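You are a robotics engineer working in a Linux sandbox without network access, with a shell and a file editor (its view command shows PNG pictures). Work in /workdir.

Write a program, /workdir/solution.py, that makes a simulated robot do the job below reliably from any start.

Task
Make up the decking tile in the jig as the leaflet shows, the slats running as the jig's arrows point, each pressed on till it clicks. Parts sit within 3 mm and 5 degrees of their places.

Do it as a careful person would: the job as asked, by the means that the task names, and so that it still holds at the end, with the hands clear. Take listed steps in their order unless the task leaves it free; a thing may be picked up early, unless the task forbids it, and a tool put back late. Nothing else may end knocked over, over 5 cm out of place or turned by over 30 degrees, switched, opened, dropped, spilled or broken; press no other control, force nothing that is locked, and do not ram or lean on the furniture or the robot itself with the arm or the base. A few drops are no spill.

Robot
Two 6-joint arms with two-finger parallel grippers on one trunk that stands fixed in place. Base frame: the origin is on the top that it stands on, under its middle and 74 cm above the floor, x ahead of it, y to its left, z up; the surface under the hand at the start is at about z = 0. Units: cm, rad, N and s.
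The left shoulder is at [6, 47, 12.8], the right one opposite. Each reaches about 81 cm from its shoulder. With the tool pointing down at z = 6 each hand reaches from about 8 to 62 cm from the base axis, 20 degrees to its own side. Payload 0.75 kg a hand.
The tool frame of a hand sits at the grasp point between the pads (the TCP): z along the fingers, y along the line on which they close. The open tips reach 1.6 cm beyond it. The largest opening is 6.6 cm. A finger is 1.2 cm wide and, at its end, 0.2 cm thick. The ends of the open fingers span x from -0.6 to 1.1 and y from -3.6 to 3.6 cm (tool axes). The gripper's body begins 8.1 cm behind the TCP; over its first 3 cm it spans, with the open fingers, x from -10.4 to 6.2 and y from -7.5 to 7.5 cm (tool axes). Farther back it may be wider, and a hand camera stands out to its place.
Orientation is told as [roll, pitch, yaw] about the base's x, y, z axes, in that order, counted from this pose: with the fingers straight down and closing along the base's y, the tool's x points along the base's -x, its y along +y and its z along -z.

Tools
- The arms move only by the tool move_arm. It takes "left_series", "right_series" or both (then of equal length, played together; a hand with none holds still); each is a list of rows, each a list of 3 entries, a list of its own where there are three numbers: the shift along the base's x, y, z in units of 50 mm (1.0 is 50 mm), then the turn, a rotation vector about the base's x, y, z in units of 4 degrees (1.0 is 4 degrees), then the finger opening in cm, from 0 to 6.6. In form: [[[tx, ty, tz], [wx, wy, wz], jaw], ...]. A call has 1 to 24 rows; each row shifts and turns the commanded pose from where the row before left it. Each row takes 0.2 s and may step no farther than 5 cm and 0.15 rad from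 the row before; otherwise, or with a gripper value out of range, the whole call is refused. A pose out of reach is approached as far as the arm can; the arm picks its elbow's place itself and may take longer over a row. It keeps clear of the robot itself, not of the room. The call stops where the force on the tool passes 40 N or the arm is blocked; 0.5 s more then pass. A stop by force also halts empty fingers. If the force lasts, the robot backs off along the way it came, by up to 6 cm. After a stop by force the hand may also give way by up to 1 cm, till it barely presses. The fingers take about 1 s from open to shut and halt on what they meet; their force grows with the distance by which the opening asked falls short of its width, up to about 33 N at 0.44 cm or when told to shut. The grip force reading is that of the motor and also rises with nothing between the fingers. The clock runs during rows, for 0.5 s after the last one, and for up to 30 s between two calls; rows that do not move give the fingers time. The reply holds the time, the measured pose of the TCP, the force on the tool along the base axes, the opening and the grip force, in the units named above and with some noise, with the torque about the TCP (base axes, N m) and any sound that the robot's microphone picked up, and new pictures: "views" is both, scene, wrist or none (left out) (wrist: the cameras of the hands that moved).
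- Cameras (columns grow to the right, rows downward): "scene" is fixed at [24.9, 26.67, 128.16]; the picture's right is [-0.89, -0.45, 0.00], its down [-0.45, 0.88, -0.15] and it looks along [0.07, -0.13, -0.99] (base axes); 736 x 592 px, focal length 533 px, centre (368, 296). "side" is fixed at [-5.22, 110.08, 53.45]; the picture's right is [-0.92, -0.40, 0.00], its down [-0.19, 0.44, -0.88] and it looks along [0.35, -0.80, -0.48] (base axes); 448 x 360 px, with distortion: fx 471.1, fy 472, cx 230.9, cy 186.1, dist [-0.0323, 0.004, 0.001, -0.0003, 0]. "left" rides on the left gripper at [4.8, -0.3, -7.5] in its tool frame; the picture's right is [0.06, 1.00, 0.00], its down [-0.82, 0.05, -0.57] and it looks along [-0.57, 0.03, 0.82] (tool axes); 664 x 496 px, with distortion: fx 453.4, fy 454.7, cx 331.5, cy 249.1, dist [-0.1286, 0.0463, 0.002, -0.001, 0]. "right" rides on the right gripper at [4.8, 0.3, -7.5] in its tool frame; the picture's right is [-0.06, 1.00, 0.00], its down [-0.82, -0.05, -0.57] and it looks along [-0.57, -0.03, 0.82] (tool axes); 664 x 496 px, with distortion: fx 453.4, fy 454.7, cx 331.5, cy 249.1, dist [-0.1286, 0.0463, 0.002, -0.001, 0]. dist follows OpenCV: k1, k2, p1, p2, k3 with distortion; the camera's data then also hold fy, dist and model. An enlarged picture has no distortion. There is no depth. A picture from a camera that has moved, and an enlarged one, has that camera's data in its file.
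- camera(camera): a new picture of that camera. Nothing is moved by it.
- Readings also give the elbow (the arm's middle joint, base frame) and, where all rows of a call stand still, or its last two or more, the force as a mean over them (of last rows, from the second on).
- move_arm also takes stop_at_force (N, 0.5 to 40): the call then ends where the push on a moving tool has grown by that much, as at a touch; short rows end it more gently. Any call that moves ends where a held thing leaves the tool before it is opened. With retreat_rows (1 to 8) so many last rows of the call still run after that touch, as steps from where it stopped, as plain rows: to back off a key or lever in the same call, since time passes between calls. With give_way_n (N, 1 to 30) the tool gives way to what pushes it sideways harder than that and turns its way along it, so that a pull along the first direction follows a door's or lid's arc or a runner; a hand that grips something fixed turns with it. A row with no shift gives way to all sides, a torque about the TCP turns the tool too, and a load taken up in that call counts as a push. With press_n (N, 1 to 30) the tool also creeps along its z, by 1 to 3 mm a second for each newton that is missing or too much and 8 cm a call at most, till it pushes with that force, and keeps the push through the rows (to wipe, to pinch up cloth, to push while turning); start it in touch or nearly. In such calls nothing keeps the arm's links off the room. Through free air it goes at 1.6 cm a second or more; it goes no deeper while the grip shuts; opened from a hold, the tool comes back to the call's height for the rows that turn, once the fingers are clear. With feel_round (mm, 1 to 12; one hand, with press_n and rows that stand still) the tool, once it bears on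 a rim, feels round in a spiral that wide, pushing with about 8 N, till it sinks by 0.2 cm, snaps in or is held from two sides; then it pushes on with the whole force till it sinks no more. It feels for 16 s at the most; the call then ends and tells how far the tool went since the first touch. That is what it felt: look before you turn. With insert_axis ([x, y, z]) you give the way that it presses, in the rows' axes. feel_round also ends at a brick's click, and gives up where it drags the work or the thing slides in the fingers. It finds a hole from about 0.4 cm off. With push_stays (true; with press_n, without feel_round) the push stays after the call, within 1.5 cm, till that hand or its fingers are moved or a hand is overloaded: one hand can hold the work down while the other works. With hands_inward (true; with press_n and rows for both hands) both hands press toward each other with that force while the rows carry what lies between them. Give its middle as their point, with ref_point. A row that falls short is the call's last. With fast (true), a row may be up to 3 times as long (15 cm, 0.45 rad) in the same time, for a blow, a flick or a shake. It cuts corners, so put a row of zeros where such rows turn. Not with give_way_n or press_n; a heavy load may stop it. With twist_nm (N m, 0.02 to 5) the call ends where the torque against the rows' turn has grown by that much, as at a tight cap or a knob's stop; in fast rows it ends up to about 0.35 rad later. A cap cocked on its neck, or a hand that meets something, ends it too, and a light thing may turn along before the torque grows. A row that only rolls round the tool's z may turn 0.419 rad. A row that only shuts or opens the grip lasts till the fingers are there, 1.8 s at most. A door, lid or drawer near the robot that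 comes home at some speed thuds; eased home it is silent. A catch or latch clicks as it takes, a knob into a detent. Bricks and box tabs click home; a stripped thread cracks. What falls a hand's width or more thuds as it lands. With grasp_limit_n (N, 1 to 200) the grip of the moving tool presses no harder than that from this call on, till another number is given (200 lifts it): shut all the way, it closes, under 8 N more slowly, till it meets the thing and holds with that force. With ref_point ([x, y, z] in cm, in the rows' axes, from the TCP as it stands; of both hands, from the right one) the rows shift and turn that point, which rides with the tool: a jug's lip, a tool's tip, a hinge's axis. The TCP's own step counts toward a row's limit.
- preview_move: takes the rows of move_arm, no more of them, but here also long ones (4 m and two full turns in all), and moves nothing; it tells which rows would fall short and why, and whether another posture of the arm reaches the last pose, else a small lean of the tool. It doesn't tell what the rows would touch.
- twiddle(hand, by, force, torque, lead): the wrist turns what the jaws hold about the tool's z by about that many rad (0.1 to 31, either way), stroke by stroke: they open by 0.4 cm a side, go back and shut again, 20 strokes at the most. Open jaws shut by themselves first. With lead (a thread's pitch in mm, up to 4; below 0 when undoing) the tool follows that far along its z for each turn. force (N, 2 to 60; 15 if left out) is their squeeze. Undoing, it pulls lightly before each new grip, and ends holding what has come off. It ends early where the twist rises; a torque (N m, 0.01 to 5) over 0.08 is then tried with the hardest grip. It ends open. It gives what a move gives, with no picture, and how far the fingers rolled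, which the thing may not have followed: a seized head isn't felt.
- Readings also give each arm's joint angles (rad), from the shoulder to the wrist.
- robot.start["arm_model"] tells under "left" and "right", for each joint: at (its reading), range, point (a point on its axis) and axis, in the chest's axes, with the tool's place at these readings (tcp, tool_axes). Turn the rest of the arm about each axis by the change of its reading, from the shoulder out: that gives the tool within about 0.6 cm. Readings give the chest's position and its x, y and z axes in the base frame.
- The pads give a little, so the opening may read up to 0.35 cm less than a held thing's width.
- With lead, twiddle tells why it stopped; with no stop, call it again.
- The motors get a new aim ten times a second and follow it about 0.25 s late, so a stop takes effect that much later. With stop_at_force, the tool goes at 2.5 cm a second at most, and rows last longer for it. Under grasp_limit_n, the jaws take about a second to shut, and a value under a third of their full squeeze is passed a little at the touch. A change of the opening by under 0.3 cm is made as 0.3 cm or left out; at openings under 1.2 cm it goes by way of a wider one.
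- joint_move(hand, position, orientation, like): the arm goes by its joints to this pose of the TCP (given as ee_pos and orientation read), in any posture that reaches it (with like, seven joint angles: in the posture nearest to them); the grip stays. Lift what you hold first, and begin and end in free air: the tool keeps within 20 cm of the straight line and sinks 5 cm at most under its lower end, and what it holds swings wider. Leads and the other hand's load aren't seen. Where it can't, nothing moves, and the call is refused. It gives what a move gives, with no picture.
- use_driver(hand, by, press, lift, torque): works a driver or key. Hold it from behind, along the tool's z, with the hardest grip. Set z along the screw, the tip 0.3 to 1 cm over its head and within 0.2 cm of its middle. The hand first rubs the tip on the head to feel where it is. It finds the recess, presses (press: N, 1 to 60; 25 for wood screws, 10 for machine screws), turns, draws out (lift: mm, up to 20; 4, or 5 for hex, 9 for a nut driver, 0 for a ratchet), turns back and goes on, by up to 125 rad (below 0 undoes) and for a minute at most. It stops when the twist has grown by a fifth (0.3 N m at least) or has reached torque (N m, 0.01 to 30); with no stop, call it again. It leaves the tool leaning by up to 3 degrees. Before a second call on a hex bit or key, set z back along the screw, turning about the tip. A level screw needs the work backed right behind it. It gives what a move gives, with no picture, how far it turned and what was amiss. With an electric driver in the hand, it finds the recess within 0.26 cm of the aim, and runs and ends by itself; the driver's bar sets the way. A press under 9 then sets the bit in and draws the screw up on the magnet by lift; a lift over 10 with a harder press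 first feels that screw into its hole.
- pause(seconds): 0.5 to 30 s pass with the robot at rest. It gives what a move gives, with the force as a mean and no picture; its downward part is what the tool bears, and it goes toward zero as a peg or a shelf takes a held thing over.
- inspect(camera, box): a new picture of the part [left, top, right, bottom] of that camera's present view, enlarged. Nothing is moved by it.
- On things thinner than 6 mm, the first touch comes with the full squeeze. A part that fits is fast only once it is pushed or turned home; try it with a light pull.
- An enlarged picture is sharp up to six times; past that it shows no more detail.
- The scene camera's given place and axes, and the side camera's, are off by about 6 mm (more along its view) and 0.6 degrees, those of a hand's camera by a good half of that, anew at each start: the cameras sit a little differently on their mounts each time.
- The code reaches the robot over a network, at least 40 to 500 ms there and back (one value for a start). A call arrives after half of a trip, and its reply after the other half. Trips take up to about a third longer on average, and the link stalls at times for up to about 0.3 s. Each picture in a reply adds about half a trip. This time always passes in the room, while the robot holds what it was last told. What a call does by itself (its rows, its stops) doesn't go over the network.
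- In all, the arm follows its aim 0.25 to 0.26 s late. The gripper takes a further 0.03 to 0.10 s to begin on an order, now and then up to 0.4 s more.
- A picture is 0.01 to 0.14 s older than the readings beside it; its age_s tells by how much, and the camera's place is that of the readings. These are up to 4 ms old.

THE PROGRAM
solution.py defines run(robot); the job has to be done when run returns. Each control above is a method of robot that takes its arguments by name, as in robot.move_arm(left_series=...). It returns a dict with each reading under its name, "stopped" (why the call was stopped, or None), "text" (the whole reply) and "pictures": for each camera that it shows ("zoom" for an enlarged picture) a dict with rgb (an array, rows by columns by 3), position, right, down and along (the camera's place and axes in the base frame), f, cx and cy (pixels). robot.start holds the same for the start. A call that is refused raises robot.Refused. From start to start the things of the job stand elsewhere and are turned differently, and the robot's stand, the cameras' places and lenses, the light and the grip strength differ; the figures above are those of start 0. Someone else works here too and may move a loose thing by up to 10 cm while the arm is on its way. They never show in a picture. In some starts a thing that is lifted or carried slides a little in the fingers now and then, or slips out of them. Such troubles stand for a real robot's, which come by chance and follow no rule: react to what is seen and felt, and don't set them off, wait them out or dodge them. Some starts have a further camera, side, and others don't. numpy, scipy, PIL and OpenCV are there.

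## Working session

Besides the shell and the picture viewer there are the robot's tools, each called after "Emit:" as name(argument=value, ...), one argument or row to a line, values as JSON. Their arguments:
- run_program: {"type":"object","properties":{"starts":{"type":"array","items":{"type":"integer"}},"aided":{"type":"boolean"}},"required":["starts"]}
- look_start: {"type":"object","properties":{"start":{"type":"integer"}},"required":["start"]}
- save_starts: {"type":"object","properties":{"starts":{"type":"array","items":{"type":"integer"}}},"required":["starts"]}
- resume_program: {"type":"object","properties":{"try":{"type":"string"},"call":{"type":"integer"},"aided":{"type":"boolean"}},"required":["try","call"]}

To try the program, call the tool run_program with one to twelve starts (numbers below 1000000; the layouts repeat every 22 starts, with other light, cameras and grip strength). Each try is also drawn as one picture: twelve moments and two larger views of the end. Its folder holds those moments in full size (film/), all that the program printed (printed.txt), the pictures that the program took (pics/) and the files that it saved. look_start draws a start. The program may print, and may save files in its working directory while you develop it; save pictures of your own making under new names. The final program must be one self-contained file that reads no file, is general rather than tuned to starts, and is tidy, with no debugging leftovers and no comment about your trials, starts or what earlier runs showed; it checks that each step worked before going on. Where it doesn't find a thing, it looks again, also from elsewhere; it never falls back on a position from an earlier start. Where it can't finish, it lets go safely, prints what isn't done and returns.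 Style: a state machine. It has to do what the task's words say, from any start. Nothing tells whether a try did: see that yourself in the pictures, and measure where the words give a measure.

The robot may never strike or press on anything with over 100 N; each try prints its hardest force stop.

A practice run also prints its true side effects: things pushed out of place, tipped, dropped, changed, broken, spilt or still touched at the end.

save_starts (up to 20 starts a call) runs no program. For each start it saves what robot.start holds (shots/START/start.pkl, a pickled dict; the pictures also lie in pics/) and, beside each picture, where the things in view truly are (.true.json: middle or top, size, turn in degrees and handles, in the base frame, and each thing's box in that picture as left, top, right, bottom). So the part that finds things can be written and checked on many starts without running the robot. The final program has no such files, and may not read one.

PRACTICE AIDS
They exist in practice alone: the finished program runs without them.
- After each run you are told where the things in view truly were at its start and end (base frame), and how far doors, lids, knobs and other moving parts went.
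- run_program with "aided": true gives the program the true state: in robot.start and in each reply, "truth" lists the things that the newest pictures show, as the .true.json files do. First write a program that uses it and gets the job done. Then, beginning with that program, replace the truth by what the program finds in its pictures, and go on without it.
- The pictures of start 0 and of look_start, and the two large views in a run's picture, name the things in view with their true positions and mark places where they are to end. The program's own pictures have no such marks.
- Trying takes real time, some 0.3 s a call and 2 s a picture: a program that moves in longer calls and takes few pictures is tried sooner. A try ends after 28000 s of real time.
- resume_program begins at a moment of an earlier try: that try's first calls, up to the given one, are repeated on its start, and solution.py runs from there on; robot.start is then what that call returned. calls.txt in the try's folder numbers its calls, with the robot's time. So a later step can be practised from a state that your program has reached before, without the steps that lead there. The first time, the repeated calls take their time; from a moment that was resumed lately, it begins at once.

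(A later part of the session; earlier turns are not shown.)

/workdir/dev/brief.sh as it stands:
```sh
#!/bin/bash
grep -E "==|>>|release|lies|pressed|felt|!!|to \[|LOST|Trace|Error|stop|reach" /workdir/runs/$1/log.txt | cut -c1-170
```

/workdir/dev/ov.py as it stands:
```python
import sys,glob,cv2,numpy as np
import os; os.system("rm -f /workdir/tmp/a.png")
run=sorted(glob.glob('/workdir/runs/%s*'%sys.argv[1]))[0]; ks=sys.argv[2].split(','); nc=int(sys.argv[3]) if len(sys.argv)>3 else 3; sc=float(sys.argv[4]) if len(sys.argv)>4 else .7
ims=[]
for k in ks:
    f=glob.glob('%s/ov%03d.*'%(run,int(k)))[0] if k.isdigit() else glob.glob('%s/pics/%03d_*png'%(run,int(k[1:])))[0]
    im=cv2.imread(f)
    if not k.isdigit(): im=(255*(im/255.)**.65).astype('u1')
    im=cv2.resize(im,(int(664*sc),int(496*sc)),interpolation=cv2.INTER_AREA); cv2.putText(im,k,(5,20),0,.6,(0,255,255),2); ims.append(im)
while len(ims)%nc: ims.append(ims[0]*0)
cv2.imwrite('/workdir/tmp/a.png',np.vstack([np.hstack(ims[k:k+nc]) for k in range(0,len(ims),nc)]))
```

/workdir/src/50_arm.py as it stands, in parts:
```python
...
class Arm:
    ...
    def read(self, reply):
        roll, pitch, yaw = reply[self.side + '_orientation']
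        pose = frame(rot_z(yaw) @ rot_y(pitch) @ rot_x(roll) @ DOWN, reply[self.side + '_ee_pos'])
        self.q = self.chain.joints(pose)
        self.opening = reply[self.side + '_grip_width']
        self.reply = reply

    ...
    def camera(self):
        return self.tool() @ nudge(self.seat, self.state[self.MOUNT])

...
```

```bash
cd /workdir; dev/brief.sh 032_start45 | cut -c1-150 | grep -v "^    to\|pressed 26.*True" | head -150
```

```text
  == joiner0 [57 33 0 10.2 0] left pitch 10 off [0 0 0.2] 
    release at [0.3 -0.7 8.1 0 -0.2 0.1]  F [1.4, -1.2, 3.6] held 4.91
    lies [-0.2 -0.2 -0.3 0.7 -0.2 0.1]  OK
  == mat1 [43 49.4 0 89.6 0] left pitch 0 off [0 0 0.3] 
    felt to [1.6 -0.5 1.5 -0.1 0 0.2] False
    release at [1.6 -1.3 1.5 -0.3 -0.2 0.1]  F [0.5, -1.5, -1.8] held 1.3
    lies [1.8 -1.4 0.3 0.5 -0.1 -0.1]  OK
  == mat2 [38.1 33.7 0 104.9 0] left pitch 0 off [0 0 0.3] 
  >> DROP mat2 [40.4 28.4 4.1 129.8 0.1]
    release at [-150.3 -30.4 26.9 0.1 -0.2 39.5]  F [-7.9, 3.8, -1.6] held 1.3
  !! CARRY -> SURVEY
  == mat2 [40.9 28.8 0 131.5 0] left pitch 0 off [0 0 0.3] 
  !! APPROACH -> SURVEY
  == mat3 [23 55.2 0 124.2 0] left pitch 0 off [0 0 0.3] 
    felt to [2 3.7 17.3 1.3 -0.5 0.8] False
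    felt to [-3.4 0.8 14.7 2.6 -1.6 -1.9] False
    felt to [-1.8 -0.1 15.8 -0.3 -0.1 -0.1] False
    felt to [-2.2 3.4 14.4 -1.6 0.6 1.5] False
    felt to [-1.9 2.2 15.4 0 0.3 0.2] False
    felt to [0.2 3.7 14.4 -1.3 0.6 3.8] False
    release at [0.8 3.8 14.7 -1.5 0.7 4]  F [13.4, -8.2, 0.9] held 1.34
  !! CHECK -> PLAN
  == mat3 [43.5 16.5 1.6 -179.7 0.2] left pitch 0 off [0 0 0.3] PERCHED
  >> DROP mat3 [30.9 3.9 4.6 -179.4 0.4]
    release at [125.8 -125.2 32.3 -0.5 0.7 -179.7]  F [7.8, -10.6, -2.5] held 1.31
  !! CARRY -> SURVEY
  == mat2 [45.4 23.1 2.2 153.9 0] left pitch 10 off [0 0 0.4] PERCHED
  >> DROP mat2 [30.8 3.7 4.6 179.8 0.2]
    release at [128 -126.7 31.7 0.1 -0.5 179.5]  F [-5.7, 11.1, -2.1] held 1.3
  !! CARRY -> SURVEY
  == mat2 [30.9 3.5 3.4 -0.1 0] left pitch 10 off [0 0 0.4] PERCHED
    felt to [6.8 3.2 20.7 0.9 -2 -0.4] False
    felt to [9.3 12.1 18.4 1 -3.9 -0.4] False
    #175 stopped in row 3 (left hand): the force on the tool passed its limit at 40 N (the readings are from after the stop)
    felt to [-8.9 7.8 20.8 0.1 1.1 -0.7] False
    felt to [-5.2 16.1 16.3 -1 2.2 -1.6] False
    felt to [6.8 -2.8 21.9 0.2 -1.6 -0.6] False
    felt to [5.3 7.9 21.1 -0.2 -2 1.7] False
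    release at [5.7 8.5 21.1 -0.2 -2 1]  F [6.3, -8.2, 2.8] held 1.33
    lies [-1.5 0.6 4.6 -2.9 1 0.1]  NOT
  !! CHECK -> PLAN
  == mat2 [30.9 3.7 1.8 0.4 3.2] right pitch -10 off [0 0 0.4] PERCHED
    felt to [-3.8 1.9 22.1 0.2 1.2 0.1] False
    felt to [-5 1.6 21.5 0.2 1.3 1] False
    felt to [-4.9 1.8 21.8 0.5 1.6 -0.1] False
    felt to [-6.4 1.4 20.8 0.7 1.6 0.7] False
    felt to [-3.4 1.5 20.4 0.7 1 -0.2] False
    felt to [-4 0.8 18.9 0.9 1.1 0.1] False
    release at [-6.3 0.8 19.1 0.9 1.5 0.4]  F [6.6, 12.5, 4.0] held 1.3
  !! CHECK -> PLAN
  == mat2 [31 3.9 1.5 0.3 0.2] left pitch 10 off [0 0 0.4] PERCHED
    felt to [-1 -0.2 0.6 0.4 0.5 0] False
    release at [-1 0.6 0.9 0.3 0.6 0]  F [-4.4, 5.9, -1.5] held 1.3
    lies [-0.9 0.7 0.9 -0.5 0.3 0]  OK
  == mat3 [30.9 4 1.7 0.5 0] left pitch 0 off [0 0 0.3] PERCHED
  !! APPROACH -> SURVEY
  == mat4 [14.6 29.6 0 40.3 0] left pitch 0 off [0 0 0.3] 
    felt to [0.5 -0.3 0.3 0.1 -0.1 0.2] False
    release at [1.2 0.7 0.5 0.4 -0.3 0.1]  F [4.0, -3.2, 1.0] held 1.31
    lies [1.1 0.9 1.3 1.1 0.2 0.2]  OK
  == pale5 [35.2 -13.8 0 93.3 0] right pitch 10 off [0 0 0.4] 
    release at [-0.5 0.2 8.6 -1.3 0.1 0]  F [1.1, 3.3, -4.1] held 3.52 mat [-0.8 -1.1 -0.3]
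    lies [-1 0.1 2.5 -0.3 -0.3 0.2]  OK
  == pale6 [48.8 -10.4 0 80 0] right pitch -30 off [0 0 0.6] 
    release at [-0.1 0.5 7.1 0.8 -0.4 -0.1]  F [9.1, 9.4, -4.1] held 3.5 mat [-0.4 -1.2 -0.1]
    lies [-0.8 -0.2 1.4 0.2 0.2 0.4]  OK
  == pale7 [42 -11.8 0 87.4 0] right pitch 0 off [0 0 0.4] 
    release at [-0.9 2 0.5 0.3 -0.2 0.4]  F [0.8, 0.6, 3.3] held 3.52
  == pale7 [19.7 -5.1 0 90.2 0] left pitch 10 off [0 0 0.4] 
    release at [0.5 -0.8 7.8 -0.4 -0.2 0.1]  F [1.0, -0.2, 2.9] held 3.52 mat [1.2 0.4 0]
    lies [-1.5 0.1 2.5 -0.3 -0.1 -0.3]  OK
  == pale8 [17.1 -19.7 0 62.4 0] right pitch 0 off [0 0 0.4] 
    release at [0.5 2 1.2 0 0.2 -0.3]  F [0.4, 0.8, 3.2] held 3.52
  == pale8 [19.7 -4.9 0 89.8 0] left pitch 10 off [0 0 0.4] 
  >> DROP pale8 [19.9 -3.7 3.4 73.3 0.1]
    release at [12.2 4.7 34 0 -0.1 -16.7]  F [1.9, -7.9, -4.0] held 3.52
  !! CARRY -> SURVEY
  == pale8 [18.8 -3.4 0 73.3 0] left pitch 10 off [0 0 0.4] 
    release at [-0.4 0.3 7.8 -0.2 -0.3 0]  F [10.2, -8.2, -2.2] held 3.52 mat [1.2 0.2 -0.1]
    lies [-1.6 -0.2 2.6 0.2 -0.4 0.5]  OK
  == dark9 [28.1 -12.9 0 76.6 0] right pitch 0 off [0 0 0.8] 
  >> DROP dark9 [28.4 -10.8 3.5 64.1 0.3]
    release at [-311.7 17.9 6.2 0.3 0 63.8]  F [-4.8, -7.4, -1.2] held 3.49 mat [1.3 0.2 0]
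  !! CARRY -> SURVEY
  == dark9 [28.5 -10.7 0 64.3 0] right pitch 0 off [0 0 0.8] 
    release at [-0.5 -0.5 8.8 -0.9 0 0]  F [-6.1, -11.8, -1.1] held 3.52 mat [0.4 -0.9 0]
    lies [-2 1.8 4.4 -0.1 1.7 -0.1]  NOT
  !! CHECK -> PLAN
  == dark9 [30.9 -0.1 3.3 0.2 1.6] left pitch 0 off [0 0 0.8] PERCHED
  == dark10 [30.7 -28.4 0 58.5 0] right pitch 20 off [0 0 0.9] 
    release at [0.2 0.3 11.2 0.3 0.4 -0.1]  F [10.7, 14.1, -1.9] held 3.5 mat [-0.6 0.4 -0.1]
    lies [-0.8 0 1.8 0 -1 0.7]  OK
  == dark11 [48.9 -28.7 0 91 0] right pitch 0 off [0 0 0.8] 
  >> DROP dark11 [41.2 -25.5 3.2 90.3 0.3]
    release at [-293.8 -15.3 3.1 0.4 -0.1 0]  F [8.8, 4.9, -2.7] held 3.52 mat [-0.5 -1 0]
  !! CARRY -> SURVEY
  == dark11 [39.4 -25.6 0 73 0] right pitch 0 off [0 0 0.8] 
    release at [-1.9 -3 1.1 -0.1 0 0.1]  F [1.1, 1.5, 3.4] held 3.52
  == dark11 [20.2 -5.2 0 90.5 0] left pitch 10 off [0 0 0.8] 
    release at [0.3 0.3 11.8 0.9 -0.2 -0.4]  F [-5.3, 4.5, -1.3] held 3.49 mat [0.9 -1.4 -0.2]
    lies [-1 0 1 0 -2 0.1]  OK
  == dark12 [56 -27.4 0 101.4 0] right pitch 0 off [0 0 0.8] 
    release at [1.4 0 0.1 0 -0.4 -0.4]  F [1.5, 2.0, 5.0] held 3.49
  == dark12 [20 -4.9 0 90 0] left pitch 10 off [0 0 0.8] 
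    release at [0.2 -0.5 12 -0.5 0 0.2]  F [1.2, -0.2, 3.2] held 3.49 mat [-1.1 -1.2 -0.1]
    lies [-1.4 0.3 2.8 1 0.3 0.5]  OK
  == dark16 [41.4 -33.6 0 68.9 0] right pitch 0 off [0 0 0.8] 
    release at [-1.2 -1 -0.2 0.2 0.2 -0.1]  F [-1.2, -1.0, 2.9] held 3.49
  == dark16 [20 -5.1 0 90.4 0] left pitch 10 off [0 0 0.8] 
    release at [-0.5 0.4 11 -0.3 -0.3 -0.2]  F [7.6, -10.6, -1.9] held 3.5 mat [0.2 0.3 -0.1]
    lies [-0.8 -0.6 2.7 0.1 0 -0.2]  OK
  == dark15 [13.3 -2.9 0 66.9 0] left pitch -30 off [0 0 1] 
  !! APPROACH -> SURVEY
  == dark15 [13.3 -2.8 0 66.7 0] left pitch -30 off [-1.5 0 1] 
  !! APPROACH -> SURVEY
  == dark15 [13.3 -2.9 0 66.8 0] left pitch -38 off [0 0 1.1] 
    release at [0.8 -1 11.9 -0.5 0.5 -0.3]  F [-8.6, 5.3, 0.0] held 3.49 mat [0 0 0]
    lies [-1.1 0.2 1.7 0 0.2 0]  OK
  == dark14 [4.4 -25.8 0 53.2 0] right pitch -44 off [-4.5 0 1.1] 
    #643 stopped in row 18 (right hand): the held thing left the tool
  >> DROP dark14 [10.6 -6.3 4.2 -65.4 0.8]
    release at [68.5 377.6 13.3 -0.4 -0.5 24.1]  F [1.7, 1.3, 1.7] held 0.0 mat [-0.2 0 0.2]
  !! CARRY -> SURVEY
  == dark14 [6 -8.9 0 154.7 0] right pitch -30 off [0 0 1] 
    release at [-0.4 0.8 -0.1 0 0 -0.2]  F [1.1, 0.5, 1.9] held 3.5
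  == dark14 [17.3 7.3 0 112.2 0] left pitch 0 off [0 0 0.8] 
    release at [-0.7 0.7 10.5 0.5 0 0.1]  F [8.1, -7.4, -3.9] held 3.49 mat [0.6 1.3 0.2]
    lies [-2 -0.6 3.5 0.5 0.5 -0.4]  OK
  >> push [72.2 -33 0 92.3 0] right pitch -46 yaw -3 from [76.4 -34.1 1.4] to [63.3 -31.5 1.4]
  == dark13 [61 -30.6 0 87.8 0] right pitch 20 off [0 0 0.9] 
    release at [3.7 -0.8 1.7 -0.1 -0.1 -0.1]  F [0.9, 0.8, 2.5] held 3.5
  == dark13 [15.3 4.9 0 179.8 0] left pitch 10 off [0 0 0.8] 
  >> DROP dark13 [34 12.4 8.3 -180 58.8]
    release at [177.6 99.5 83.2 -58.2 -8.7 -0.3]  F [8.3, -3.9, -3.9] held 3.49
  !! CARRY -> SURVEY
  == dark13 [34 11.3 4.9 179.5 0] left pitch 0 off [0 0 0.8] PERCHED
    release at [0.2 0.5 11.4 0 0 0.1]  F [0.7, -0.6, 3.2] held 3.52 mat [0.4 0 -0.1]
    lies [-7.4 1.8 4 0.3 0.7 0.1]  NOT
  !! CHECK -> PLAN
  == dark13 [44.2 20.4 3.3 -179.7 0.9] left pitch 0 off [0 0 0.8] PERCHED
    release at [-0.6 -0.2 12 0.2 0.4 -0.2]  F [5.2, -4.0, -1.8] held 3.49 mat [0.6 -0.7 0]
    lies [-1.2 0.5 2.3 0.4 0.1 -0.2]  OK
```

```bash
cd /workdir; awk '/== mat1/{f=1} /== mat4/{f=0} f' runs/032_start45/log.txt | cut -c1-140 | grep -v "settle\|tight" | head -150
```

```text
  == mat1 [43 49.4 0 89.6 0] left pitch 0 off [0 0 0.3] 
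APPROACH #45 t=255 call=245 sim=144
    ov27 #46  mat1  0.94 [-1.5 0 1.3 0 -0.1 0.2]
GRIP #46 t=264 call=253 sim=150
    grip 0 -> 1.3
    ov28 #50  mat1  0.84 [-0.1 0.3 -0.1 0 -0.1 0.1]
    in hand [0.1 0.2 0.2 -0.1 0.1 0.1]
CARRY #51 t=273 call=263 sim=156
    to [30.9 16.4 1.4 90.3 0.2]
SEAT #52 t=285 call=274 sim=161
    ov29 #52  mat1  0.97 [0.1 0.2 -0.1 -0.2 0 0]
    ov31 #52  jig  0.92 [0.1 0.4 -0.7 0 0 0]
    ov32 #53  mat1  0.95 [0 0.1 0 -0.1 0 0]
    ov34 #53  jig  0.91 [0.2 0.5 0.2 0 0 0]
    felt to [1.6 -0.5 1.5 -0.1 0 0.2] False
    release at [1.6 -1.3 1.5 -0.3 -0.2 0.1]  F [0.5, -1.5, -1.8] held 1.3
    grip 3.8 -> 3.81
CHECK #61 t=307 call=295 sim=171
    ov35 #61  jig  0.92 [-0.3 0 -0.3 0.1 0 0]
    ov36 #61  mat1  0.99 [-1.4 -1.8 -1.2 -0.1 -0.5 -0.1]
    lies [1.8 -1.4 0.3 0.5 -0.1 -0.1]  OK
SURVEY #61 t=307 call=295 sim=171
PLAN #64 t=320 call=308 sim=179
  == mat2 [38.1 33.7 0 104.9 0] left pitch 0 off [0 0 0.3] 
APPROACH #64 t=320 call=308 sim=179
    ov37 #67  mat2  0.76 [-0.1 0.4 0.8 -0.1 -0.2 -0.2]
GRIP #67 t=340 call=328 sim=194
    grip 0 -> 1.3
    ov38 #71  mat2  0.77 [-0.3 0.4 0.1 -0.1 0 -0.2]
    in hand [-0.3 -0.5 1 0.1 0.1 -0.2]
CARRY #72 t=350 call=337 sim=199
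  >> DROP mat2 [40.4 28.4 4.1 129.8 0.1]
    release at [-150.3 -30.4 26.9 0.1 -0.2 39.5]  F [-7.9, 3.8, -1.6] held 1.3
    grip 6.6 -> 6.59
  !! CARRY -> SURVEY
SURVEY #76 t=357 call=344 sim=205
    ov39 #79 scene mat2  0.38 [-1.5 -5.5 0 0 0 -2.4]
PLAN #79 t=372 call=358 sim=213
  == mat2 [40.9 28.8 0 131.5 0] left pitch 0 off [0 0 0.3] 
APPROACH #79 t=372 call=358 sim=213
    ov40 #81  mat2  0.13 [-5.3 1.5 0 0 0 -1.3]
    poises 0.00[40.9 28.8 0 131.5 0] -0.02[40.9 28.8 1.4 131.5 12.6] -0.02[40.9 28.8 1.4 131.5 12.6]
  !! APPROACH -> SURVEY
SURVEY #81 t=390 call=372 sim=222
    ov41 #84 scene mat2  0.47 [-0.5 -0.4 0 0 0 0.2]
PLAN #84 t=403 call=384 sim=234
  == mat3 [23 55.2 0 124.2 0] left pitch 0 off [0 0 0.3] 
APPROACH #84 t=403 call=384 sim=234
    ov42 #85  mat3  0.91 [-2.6 1.2 0.4 0 0 0.2]
GRIP #85 t=409 call=389 sim=238
    grip 0 -> 1.3
    ov43 #89  mat3  0.87 [0 0.2 -0.2 0 -0.1 0]
    in hand [0 -1.4 -0.5 0.2 0.1 0]
CARRY #90 t=418 call=398 sim=243
    to [43.5 16.5 1.4 -179.7 0.2]
SEAT #92 t=436 call=417 sim=251
    ov44 #92  mat3  0.97 [0.2 0 0 0 0.4 0.1]
    ov46 #92  jig  0.85 [-0.1 -0.5 -0.4 0 -0.1 0.1]
    ov47 #93  mat3  0.97 [-0.5 0 0.4 0 3.4 0.1]
    ov48 #93  jig  0.89 [0.1 0.1 -0.1 0 0 0]
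    felt to [2 3.7 17.3 1.3 -0.5 0.8] False
    #100  the left tool went since the first touch: [0.34, -0.57, -0.23]
    felt to [-3.4 0.8 14.7 2.6 -1.6 -1.9] False
    ov49 #102  mat3  0.38 [1.6 0.5 3.5 -3.5 1.1 0.2]
    ov51 #102  jig  0.09 [0 0.2 0 0 0 0]
    felt to [-1.8 -0.1 15.8 -0.3 -0.1 -0.1] False
    #109  the left tool went since the first touch: [-0.4, 0.01, -0.14]
    felt to [-2.2 3.4 14.4 -1.6 0.6 1.5] False
    ov52 #111  mat3  0.44 [1.3 0.8 3.2 -6.2 1.7 0.1]
    ov54 #111  jig  0.33 [-0.5 0.8 0.7 0 0.1 -0.1]
    felt to [-1.9 2.2 15.4 0 0.3 0.2] False
    #118  the left tool went since the first touch: [-0.22, 0.19, -0.11]
    felt to [0.2 3.7 14.4 -1.3 0.6 3.8] False
    release at [0.8 3.8 14.7 -1.5 0.7 4]  F [13.4, -8.2, 0.9] held 1.34
    grip 3.8 -> 3.82
CHECK #121 t=617 call=597 sim=330
    ov55 #121  jig  0.36 [-0.3 0.5 -0.2 0 -0.1 0]
    ov56 #121  mat3  0.37 [-1.1 -5.3 10.5 -4.7 6.5 -0.9]
  !! CHECK -> PLAN
PLAN #121 t=618 call=597 sim=330
  == mat3 [43.5 16.5 1.6 -179.7 0.2] left pitch 0 off [0 0 0.3] PERCHED
APPROACH #121 t=618 call=597 sim=330
    ov57 #123  jig  0.47 [-0.1 0.3 -0.1 0 0 -0.2]
    ov58 #123  mat3  0.92 [3 0.6 22.8 -14 8.9 1.3]
GRIP #123 t=631 call=609 sim=338
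    grip 0 -> 1.31
    ov59 #127  mat3  0.81 [-0.2 -1 1.1 0.4 1.9 1]
    in hand [-0.2 -1.3 2.8 -13.9 2.1 0.8]
CARRY #128 t=639 call=617 sim=344
  >> DROP mat3 [30.9 3.9 4.6 -179.4 0.4]
    release at [125.8 -125.2 32.3 -0.5 0.7 -179.7]  F [7.8, -10.6, -2.5] held 1.31
    grip 6.6 -> 6.56
  !! CARRY -> SURVEY
SURVEY #132 t=644 call=622 sim=350
    ov61 #135 scene mat2  0.63 [2.7 -2.7 6.9 0.4 3.7 -0.7]
    ov62 #135 scene mat3  0.57 [-13.2 0.2 7.3 -7.5 3 0.8]
PLAN #135 t=655 call=629 sim=359
  == mat2 [45.4 23.1 2.2 153.9 0] left pitch 10 off [0 0 0.4] PERCHED
APPROACH #135 t=656 call=629 sim=359
    ov63 #137  jig  0.88 [-0.4 -0.9 -0.7 -0.1 0 0]
    ov64 #137  mat2  0.96 [0.7 0.9 3.3 -1 0.2 -0.4]
GRIP #137 t=668 call=641 sim=373
    grip 0 -> 1.3
    ov65 #141  mat2  0.94 [-0.1 -1.2 0 1.1 0.2 0]
    in hand [-0.1 -0.5 2.3 -1.1 0.2 0]
CARRY #142 t=679 call=652 sim=380
  >> DROP mat2 [30.8 3.7 4.6 179.8 0.2]
    release at [128 -126.7 31.7 0.1 -0.5 179.5]  F [-5.7, 11.1, -2.1] held 1.3
    grip 6.6 -> 6.54
  !! CARRY -> SURVEY
SURVEY #146 t=687 call=660 sim=387
    ov66 #149 scene mat2  0.28 [-5.5 -5 0 0 0 2.4]
    ov67 #149 scene mat2  0.25 [0.9 -6.1 0 0 0 3.9]
    ov68 #149 scene mat2  0.32 [-10 4.3 0 0 0 -2.5]
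    ov69 #149 scene mat2  0.23 [3 -11.6 0 0 0 -3.1]
    ov70 #149 scene mat2  0.58 [-5.1 -1 2 -1 0.9 -0.2]
PLAN #149 t=701 call=669 sim=398
  == mat2 [30.9 3.5 3.4 -0.1 0] left pitch 10 off [0 0 0.4] PERCHED
APPROACH #149 t=701 call=669 sim=398
    ov71 #152  jig  0.85 [0.7 0.6 0.2 0 -0.3 0.1]
    ov72 #152  mat2  0.93 [-2.3 0.2 1.7 0.4 -0.2 -0.1]
GRIP #152 t=722 call=689 sim=414
    grip 0 -> 1.3
    ov73 #158  mat2  0.88 [-0.1 0.5 0.1 -0.1 -0.5 0]
    in hand [-0.2 1.6 1.1 0.4 -0.5 0]
CARRY #159 t=735 call=701 sim=421
    to [31 3.9 1.4 0.3 0.2]
SEAT #160 t=739 call=705 sim=423
    ov74 #160  mat2  0.92 [0 0 0 0 0 0.1]
    ov76 #160  jig  0.69 [0.3 0.3 -0.2 0 0 0]
    ov77 #161  mat2  0.94 [0 0.1 0.1 1 0.2 0]
    ov79 #161  jig  0.78 [0.1 0.3 -0.3 0 0 0]
    felt to [6.8 3.2 20.7 0.9 -2 -0.4] False
    #168  the left tool went since the first touch: [-0.9, 0.17, -0.21]
    felt to [9.3 12.1 18.4 1 -3.9 -0.4] False
    ov80 #170  mat2  0.90 [0.2 0.1 2.5 0 -2.1 0.1]
    ov81 #170  jig  0.73 [-0.1 0 -0.4 -0.1 0 0]
    #175 stopped in row 3 (left hand): the force on the tool passed its limit at 40 N (the readings are from after the stop)
    felt to [-8.9 7.8 20.8 0.1 1.1 -0.7] False
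    #177  the left tool went since the first touch: [-0.86, 0.41, -0.45]
    felt to [-5.2 16.1 16.3 -1 2.2 -1.6] False
    ov82 #179  mat2  0.88 [0.2 0.9 2.4 3 -2.2 0]
    ov83 #179  jig  0.79 [0.1 0 0.2 0 0 0]
    felt to [6.8 -2.8 21.9 0.2 -1.6 -0.6] False
    #186  the left tool went since the first touch: [-1.12, -0.18, -0.06]
    felt to [5.3 7.9 21.1 -0.2 -2 1.7] False
    release at [5.7 8.5 21.1 -0.2 -2 1]  F [6.3, -8.2, 2.8] held 1.33
    grip 3.8 -> 3.82
CHECK #189 t=918 call=884 sim=495
    ov84 #189  jig  0.93 [0 0.1 -0.1 0.1 -0.1 0]
```

```bash
cd /workdir; python dev/ov.py 032_start45 37,39,40,41,46,66 3 .7
```

```text
(no output)
```

View /workdir/tmp/a.png

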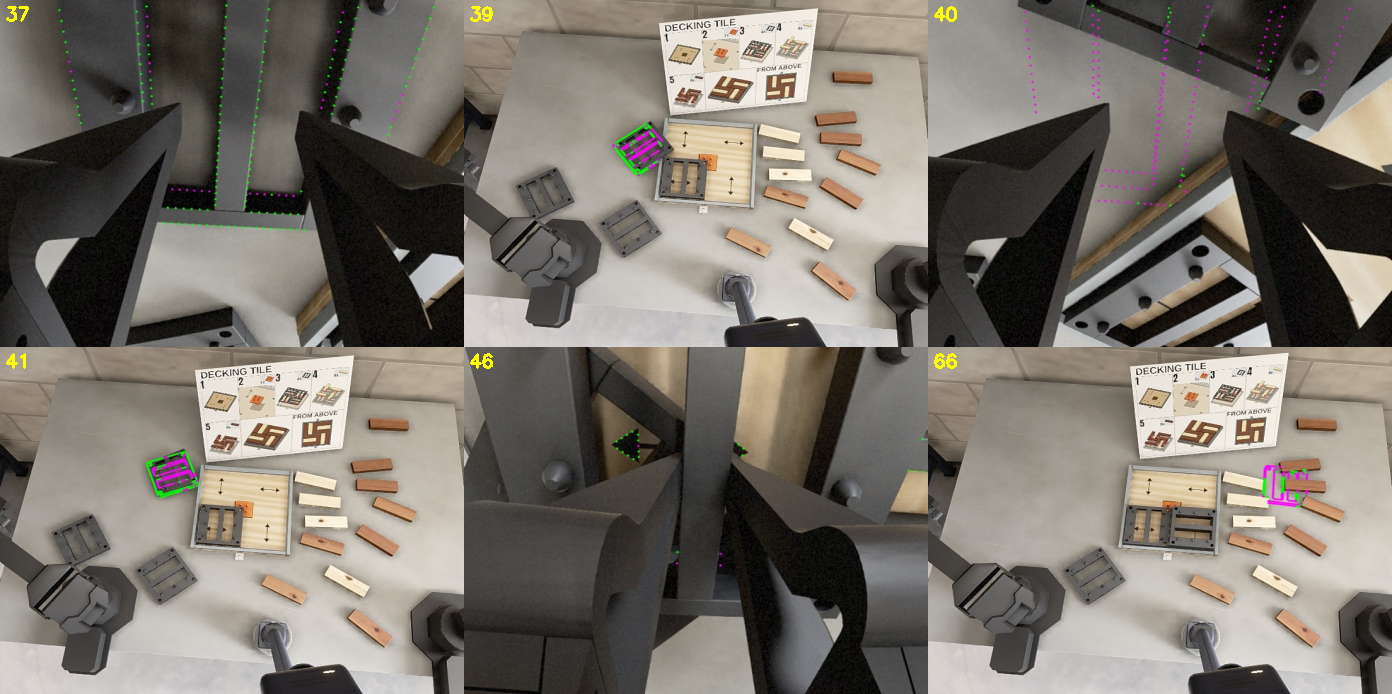

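```bash
cd /workdir; ls runs/032_start45/film runs/032_start45 | grep -v "^ov\|^ck" | tr '\n' ' '; sed -n 80,94p runs/032_start45/calls.txt | cut -c1-260; cat runs/032_start45/printed.txt | tail -5
```

```text
runs/032_start45: calls.txt film film.png log.txt pics po599.pkl po604.pkl po635.pkl po81.pkl printed.txt solution.py  runs/032_start45/film: 00_0s.png 01_86s.png 02_163s.png 03_343s.png 04_652s.png 05_828s.png 06_1056s.png 07_1287s.png 08_1478s.png 09_1592s.png 10_1704s.png 11_1853s.png 80 217.4 s move_arm
81 222.8 s move_arm
82 228.9 s move_arm
83 234.2 s move_arm
84 234.3 s camera
85 238.2 s move_arm
86 239.1 s move_arm
87 240.3 s move_arm
88 241.0 s move_arm
89 242.2 s move_arm
90 243.3 s move_arm
91 245.9 s move_arm
92 251.2 s move_arm
93 253.1 s move_arm
94 254.1 s move_arm
!! CARRY SURVEY 646
!! CARRY SURVEY 722
!! CHECK PLAN 738
The tile is made up, and every slat has clicked.
moves 41 calls 759 real 3435
```

```bash
cd /workdir; python dev/ov.py 032_start45 42,44,47,57,61,64 3 .7
```

```text
(no output)
```

View /workdir/tmp/a.png

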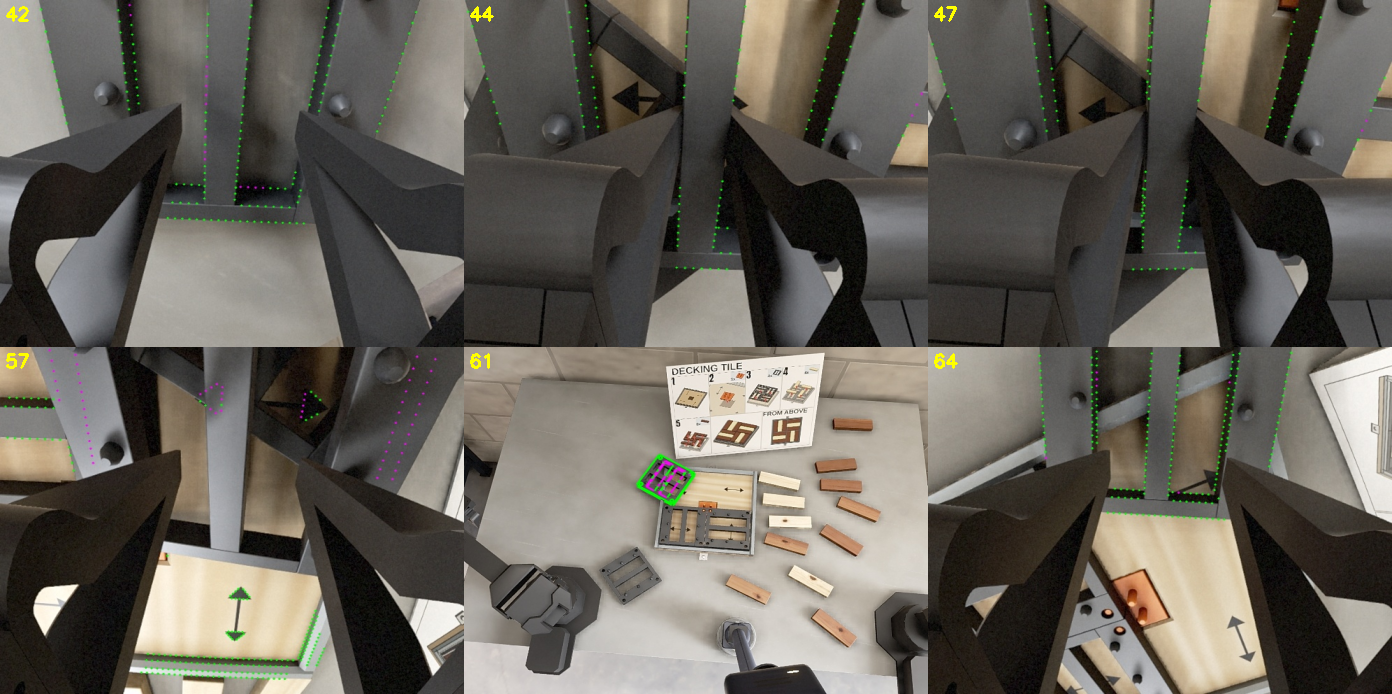

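```bash
cd /workdir; cat > tmp/moved.py <<'E'
import glob,re,pickle,sys,os
sys.path.insert(0,'/workdir/dev')
import lib
from lib import *
for run in sorted(glob.glob('/workdir/runs/02[2-6]_*')+glob.glob('/workdir/runs/032_*')):
    if not os.path.exists(run+'/log.txt'): continue
    L=open(run+'/log.txt').read().splitlines()
    ev=[]; last={}; 
    for i,l in enumerate(L):
        m=re.match(r'  == (\w+?\d+)\w* \[(.*?)\]',l)
        if m: cur=(m[1],[float(v) for v in m[2].split()],'PERCHED' in l)
        if '!! APPROACH' in l or '!! GRIP -> SURVEY' in l:
            nx=[re.match(r'  == %s\w* \[(.*?)\]'%cur[0],k) for k in L[i:]]; nx=[k for k in nx if k]
            if nx:
                p=[float(v) for v in nx[0][1].split()]; d=np.hypot(p[0]-cur[1][0],p[1]-cur[1][1])
                if d>1.5: ev.append('%s%s %s->%s d=%.1f'%(cur[0],'P' if cur[2] else '',cur[1][:4],p[:4],d))
    print(os.path.basename(run),sum(l.startswith('  ==') for l in L),*ev,sep='\n    ' if ev else ' ')
E
python tmp/moved.py
```

```text
022_start2 21
023_start0
    21
    dark12 [19.4, -0.1, 0.0, 85.0]->[20.2, -8.8, 0.0, 82.1] d=8.7
023_start3 26
024_start1
    25
    dark13P [43.4, 12.2, 4.1, -179.8]->[41.3, 20.1, 2.8, -0.9] d=8.2
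024_start11 20
024_start14 21
024_start16
    21
    pale8 [25.6, -39.3, 0.0, 71.5]->[22.6, -48.5, 0.0, 71.8] d=9.7
024_start18
    23
    mat3 [21.3, 13.2, 0.0, 17.8]->[19.7, 14.9, 0.0, 16.6] d=2.3
024_start19 21
024_start4 27
024_start5
    12
    mat4P [44.0, 3.7, 1.6, 90.0]->[48.6, 3.9, 1.3, 90.5] d=4.6
024_start6 26
024_start8
    17
    mat4P [43.2, 3.2, 1.6, 89.6]->[47.7, 3.1, 1.4, 88.7] d=4.5
026_start10 22
026_start12 24
026_start13
    39
    pale5 [17.7, 14.2, 0.0, 101.4]->[16.4, 13.1, 0.0, 100.4] d=1.7
    dark12 [22.0, -2.7, 0.0, 88.3]->[20.8, -1.7, 0.0, 84.7] d=1.6
026_start15 31
026_start17 38
026_start19
    41
    dark16P [23.2, -3.3, 3.4, 27.4]->[23.8, -6.9, 0.0, 176.8] d=3.6
026_start7
    22
    mat4P [30.4, 6.9, 2.8, 101.7]->[39.4, 16.8, 2.8, 178.2] d=13.4
    mat4P [39.4, 16.8, 2.8, 178.2]->[31.5, 7.2, 2.8, 103.1] d=12.4
    mat4P [31.5, 7.2, 2.8, 103.1]->[33.1, 13.3, 2.8, 144.4] d=6.3
    mat4P [33.1, 13.3, 2.8, 144.4]->[39.3, 16.8, 2.8, 178.1] d=7.1
    mat4P [39.3, 16.8, 2.8, 178.1]->[30.3, 16.6, 2.8, -114.4] d=9.0
    mat4P [30.3, 16.6, 2.8, -114.4]->[39.3, 16.8, 2.8, 177.6] d=9.0
    mat4P [39.3, 16.8, 2.8, 177.6]->[30.3, 16.6, 2.8, -114.2] d=9.0
    mat4P [30.3, 16.6, 2.8, -114.2]->[33.1, 13.3, 2.8, 144.2] d=4.3
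    mat4P [33.1, 13.3, 2.8, 144.2]->[30.3, 16.6, 2.8, -114.7] d=4.3
    mat4P [30.3, 16.6, 2.8, -114.7]->[32.5, 12.5, 2.8, 144.9] d=4.7
    mat4P [32.5, 12.5, 2.8, 144.9]->[31.5, 7.1, 2.8, 103.2] d=5.5
    mat4P [31.5, 7.1, 2.8, 103.2]->[33.1, 13.3, 2.8, 144.5] d=6.4
    mat4P [33.1, 13.3, 2.8, 144.5]->[39.3, 16.8, 2.8, 177.0] d=7.1
    mat4P [39.3, 16.8, 2.8, 177.0]->[30.4, 6.9, 2.8, 101.7] d=13.3
026_start9
    39
    joiner0 [54.4, 28.5, 0.0, -5.5]->[54.6, 27.0, 0.0, -1.3] d=1.5
032_start44
    37
    dark12 [68.4, -16.2, 0.0, 31.5]->[62.3, -19.2, 0.0, 31.2] d=6.8
032_start45
    40
    mat2 [40.9, 28.8, 0.0, 131.5]->[45.4, 23.1, 2.2, 153.9] d=7.3
032_start50
    34
    joiner0P [41.4, 26.1, 1.4, 33.1]->[40.2, 27.6, 0.0, 29.7] d=1.9
032_start52
    45
    pale5P [40.7, -5.1, 2.6, -1.5]->[29.2, -9.7, 1.8, 168.1] d=12.4
032_start55
    33
    mat2 [25.0, 41.4, 0.0, 87.2]->[30.8, 44.0, 0.0, 84.6] d=6.4
032_start58
    41
    dark16P [32.0, -1.2, 3.1, 0.0]->[47.4, -16.0, 5.1, 89.6] d=21.4
    dark16P [48.3, -16.1, 3.1, 89.8]->[46.8, -15.9, 6.5, 89.6] d=1.5
    dark16P [48.2, -14.6, 4.7, 90.6]->[20.4, -58.4, 0.0, 142.4] d=51.9
032_start60 22
032_start62 27
```

```bash
cd /workdir; cp solution.py tmp/solution_keep.py; cat > solution.py <<'E'
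def run(robot):
    print(robot.start['left_ee_pos'], robot.start['left_orientation'], robot.start['left_wrist_force'])
    r = robot.camera(camera='scene')
    for t in r.get('truth', []):
        if 'mat' in str(t)[:60]: print(str(t)[:200])
E
```

```text
(no output)
```

Emit:
resume_program(
  try="032_start45",
  call=91,
  aided=true,
)

```text
start 45: the program ran to its end; ended at 246 s after 1 calls; force stops 0; side effects: tile mat1 is still touched; picture: runs/033_start45/film.png
truly, at the start (base frame, cm): corner joiner middle [57.5, 32.7, 0.9], turned -170.0 degrees; tile mat middle [23.7, 54.9, 1.1], turned -56.0 degrees; tile mat middle [15.1, 29.5, 1.1], turned -140.0 degrees; tile mat middle [38.5, 33.4, 1.1], turned -76.0 degrees; tile mat middle [43.6, 49.0, 1.1], turned -91.0 degrees; dark slat middle [13.6, -2.8, 0.9], turned -114.0 degrees; pale slat middle [17.4, -19.5, 0.9], turned -118.0 degrees; dark slat middle [30.7, -28.3, 0.9], turned 58.0 degrees; dark slat middle [72.0, -33.1, 0.9], turned 91.0 degrees; pale slat middle [48.9, -10.5, 0.9], turned -101.0 degrees; dark slat middle [4.6, -25.6, 0.9], turned 53.0 degrees; dark slat middle [28.3, -12.8, 0.9], turned -104.0 degrees; pale slat middle [42.1, -11.9, 0.9], turned -93.0 degrees; dark slat middle [41.3, -33.6, 0.9], turned -111.0 degrees; dark slat middle [55.9, -27.5, 0.9], turned -79.0 degrees; pale slat middle [35.3, -13.8, 0.9], turned -87.0 degrees
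truly, at the end (base frame, cm): corner joiner middle [37.6, 9.9, 1.8], turned -180.0 degrees; tile mat middle [34.0, 49.2, 4.5], turned -39.0 degrees; tile mat middle [15.1, 29.5, 1.1], turned -140.0 degrees; tile mat middle [47.9, 32.1, 2.3], turned -65.0 degrees; tile mat middle [31.4, 16.1, 2.5], turned -90.0 degrees; dark slat middle [13.6, -2.8, 0.9], turned -114.0 degrees; pale slat middle [17.4, -19.5, 0.9], turned -118.0 degrees; dark slat middle [30.7, -28.3, 0.9], turned 58.0 degrees; dark slat middle [72.0, -33.1, 0.9], turned 91.0 degrees; pale slat middle [48.9, -10.5, 0.9], turned -101.0 degrees; dark slat middle [4.6, -25.6, 0.9], turned 53.0 degrees; dark slat middle [28.3, -12.8, 0.9], turned -104.0 degrees; pale slat middle [42.1, -11.9, 0.9], turned -93.0 degrees; dark slat middle [41.3, -33.6, 0.9], turned -111.0 degrees; dark slat middle [55.9, -27.5, 0.9], turned -79.0 degrees; pale slat middle [35.3, -13.8, 0.9], turned -87.0 degrees
[34.28, 49.54, 5.4] [-0.033, -0.005, 0.913] [-5.6, -0.3, -0.1]
{'name': 'tile mat', 'centre': [34.0, 49.2, 4.5], 'size': [12.4, 12.4, 2.2], 'yaw': -39.0, 'tilt': 1, 'foot_top_z': [3.3, 5.7]}
{'name': 'tile mat', 'centre': [15.1, 29.5, 1.1], 'size': [12.4, 12.4, 2.2], 'yaw': -140.0, 'tilt': 0, 'foot_top_z': [0.0, 2.2]}
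{'name': 'tile mat', 'centre': [47.9, 32.1, 2.3], 'size': [12.4, 12.4, 2.2], 'yaw': -65.0, 'tilt': 11, 'foot_top_z': [0.0, 4.6]}
{'name': 'tile mat', 'centre': [31.4, 16.1, 2.5], 'size': [12.4, 12.4, 2.2], 'yaw': -90.0, 'tilt': 0, 'foot_top_z': [1.4, 3.6]}
```

```bash
cd /workdir; cp tmp/solution_keep.py solution.py
grep -h "release at.* mat \[" runs/032_*/log.txt runs/026_*/log.txt runs/024_*/log.txt | sed 's/.*mat \[//; s/\]//' | python -c "
import sys,numpy as np
a=np.loadtxt(sys.stdin); r=np.hypot(a[:,0],a[:,1]); print(len(a),np.percentile(r,[50,90,99,100]),np.abs(a).max(0))"
dev/brief.sh 032_start58 | cut -c1-150 | grep -v "^    to\|pressed 26.*True\|release at\|lies.*OK\|felt to" | head -120; grep -h "stopped" runs/032_start50/log.txt | cut -c1-140
```

```text
308 [1.04403065 1.5162386  1.9185474  2.33238076] [2.  1.7 0.8]
  == joiner0 [59.4 24.3 0 46 0] left pitch 10 off [0 0 0.2] 
  == joiner0 [19.9 -2.4 0 -90 0] right pitch 0 off [0 0 0.1] 
  LOST ['dark16']
  !! SURVEY -> SEARCH
  == mat2 [38 27.1 0 70.5 0] left pitch 10 off [0 0 0.4] 
  >> DROP mat2 [31.4 -3.6 4.5 -89.6 0.1]
  !! CARRY -> SURVEY
  == mat2 [31.6 -3.5 1.7 89.9 0] right pitch 0 off [0 0 0.3] PERCHED
  !! APPROACH -> SURVEY
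  == mat1 [49.8 10.4 0 -1.8 0] left pitch -30 off [0 0 0.6] 
  >> DROP mat1 [46.4 1.6 3.8 -0.8 0.1]
  !! CARRY -> SURVEY
  == mat1 [46.8 1.6 2 -0.2 0] right pitch 20 off [0 0 0.5] PERCHED
    #121 stopped in row 3 (right hand): it sank and bears again, or is held from two sides the right tool went since the first touch: [-0.14, -0.34, -
  == mat3 [16.3 13.1 0 116 0] left pitch -38 off [0 0 0.6] 
  == mat4 [16.6 32 0 55.6 0] left pitch 10 off [0 0 0.4] 
  == mat4 [17.4 7.4 0 67.5 0] right pitch 10 off [0 0 0.4] 
  == pale5 [53.7 -32.6 0 94.4 0] right pitch 0 off [0 0 0.4] 
  == pale6 [43.4 -31.1 0 91.5 0] right pitch 0 off [0 0 0.4] 
    #216 stopped in row 6 (right hand): the force on the tool passed its limit at 40 N (the readings are from after the stop) heard: snap
  == pale7 [29.6 -34.7 0 98.4 0] right pitch 0 off [0 0 0.4] 
  == pale8 [30 -46.2 0 14.4 0] right pitch 10 off [0 0 0.4] 
  == dark16 [32 -1.2 3.1 0 0] right pitch 0 off [0 0 0.8] PERCHED
  !! APPROACH -> SURVEY
  == dark10 [21.3 -29.8 0 106.5 0] right pitch 0 off [0 0 0.8] 
  LOST ['dark16']
  !! SURVEY -> SEARCH
  == dark11 [39.5 -59.7 0 65.1 0] right pitch 0 off [0 0 0.8] 
  >> DROP dark11 [48.1 -16 5.7 90.6 0.2]
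  !! CARRY -> SURVEY
  == dark11 [48.5 -16.2 3.1 89.3 0] right pitch 0 off [0 0 0.8] PERCHED
  == dark16SIDE [47.4 -16 5.1 89.6 0] right pitch 0 off [0 0 2.5] PERCHED
  == dark16 [48.3 -16.1 3.1 89.8 0.4] right pitch 0 off [0 0 0.8] PERCHED
  !! APPROACH -> SURVEY
  == dark12 [52 -49.1 0 3.2 0] right pitch 0 off [0 0 0.8] 
  >> DROP dark12 [47.8 -36.4 3.6 2.2 0.4]
  !! CARRY -> SURVEY
  == dark12 [48 -36.7 0 1.2 0] right pitch 0 off [0 0 0.8] 
  == dark13 [59.3 -62.5 0 169.7 0] right pitch -10 off [0 0 0.8] 
  >> DROP dark13 [52.8 -19.2 5.3 164.9 1]
  !! CARRY -> SURVEY
  == dark13 [51.3 -17.7 4.7 158.7 0] right pitch 0 off [0 0 0.8] PERCHED
  !! APPROACH -> SURVEY
  == dark13 [51.4 -17.7 4.8 158.1 0] right pitch -10 off [0 0 0.8] PERCHED
  !! CHECK -> PLAN
  == dark13 [31.7 -12 3.1 180 0.2] right pitch 10 off [0 0 0.8] PERCHED
  !! GRIP -> PLAN
  == dark13 [31.1 -11.8 3.4 179.8 21.8] right pitch -10 off [0 0 0.8] PERCHED
  !! GRIP -> PLAN
  == dark13 [31.4 -11.7 3.3 180 17.4] right pitch 0 off [-1.5 0 0.8] PERCHED
  == dark16SIDE [46.8 -15.9 6.5 89.6 0] right pitch 0 off [0 0 2.5] PERCHED
  == dark16 [48.2 -14.6 4.7 90.6 8.8] right pitch 10 off [0 0 0.8] PERCHED
  !! APPROACH -> SURVEY
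  LOST ['dark16']
  !! SURVEY -> SEARCH
  == dark9 [12.9 -13.8 0 140.7 0] right pitch 10 off [0 0 0.8] 
  == dark16 [20.4 -58.4 0 142.4 0] right pitch 0 off [0 0 0.8] 
  >> DROP dark16 [47.4 -26.2 5.8 -48.7 0.5]
  !! CARRY -> SURVEY
  == dark16 [46.1 -30.4 0 170.5 0] right pitch -10 off [0 0 0.8] 
  == dark16BACK [45.9 -30.3 0 170.3 0] right pitch -44 off [0 0 0.6] 
    #480  right hand out of reach, approached as far as the arm can: row 18 (row 18: joint 5 at its end (1 is at the shoulder); short by 0.9 cm and 0.
  !! APPROACH -> SURVEY
  == dark16BACK [46.1 -30.4 0 170.6 0] right pitch -30 off [-3 0 0.6] 
  !! SET_DOWN -> SURVEY
  == dark16 [47.8 -45 0 90.2 0] right pitch 10 off [0 0 0.8] 
  == dark14 [65 -36 0 7.9 0] right pitch -30 off [0 0 1] 
  >> push [68.6 -47 0 74.4 0] right pitch -25 yaw -5 from [71.5 -50.8 0.7] to [59.2 -48.2 0.7]
  == dark15 [61.1 -44.7 0 19.1 0] right pitch 0 off [0 0 0.8] 
  >> DROP dark15 [48.8 -23.2 8.4 9.1 62.6]
  !! CARRY -> SURVEY
  == dark15 [50.2 -32.1 0 157 0] right pitch 0 off [0 0 0.8] 
  == dark15BACK [50 -32 0 157.2 0] right pitch -30 off [-3 0 0.6] 
  == dark15BACK [47.8 -37.5 0 157.7 0] right pitch -44 off [0 0 0.6] 
  !! SET_DOWN -> SURVEY
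  == dark15 [43.4 -42.4 0 155.5 0] right pitch 0 off [0 0 0.8] 
    #57 stopped in row 4 (left hand): the force on the tool passed its limit at 52 N (the readings are from after the stop)
    #163 stopped in row 3 (left hand): it sank and bears again, or is held from two sides the left tool went since the first touch: [-0.01, 
```

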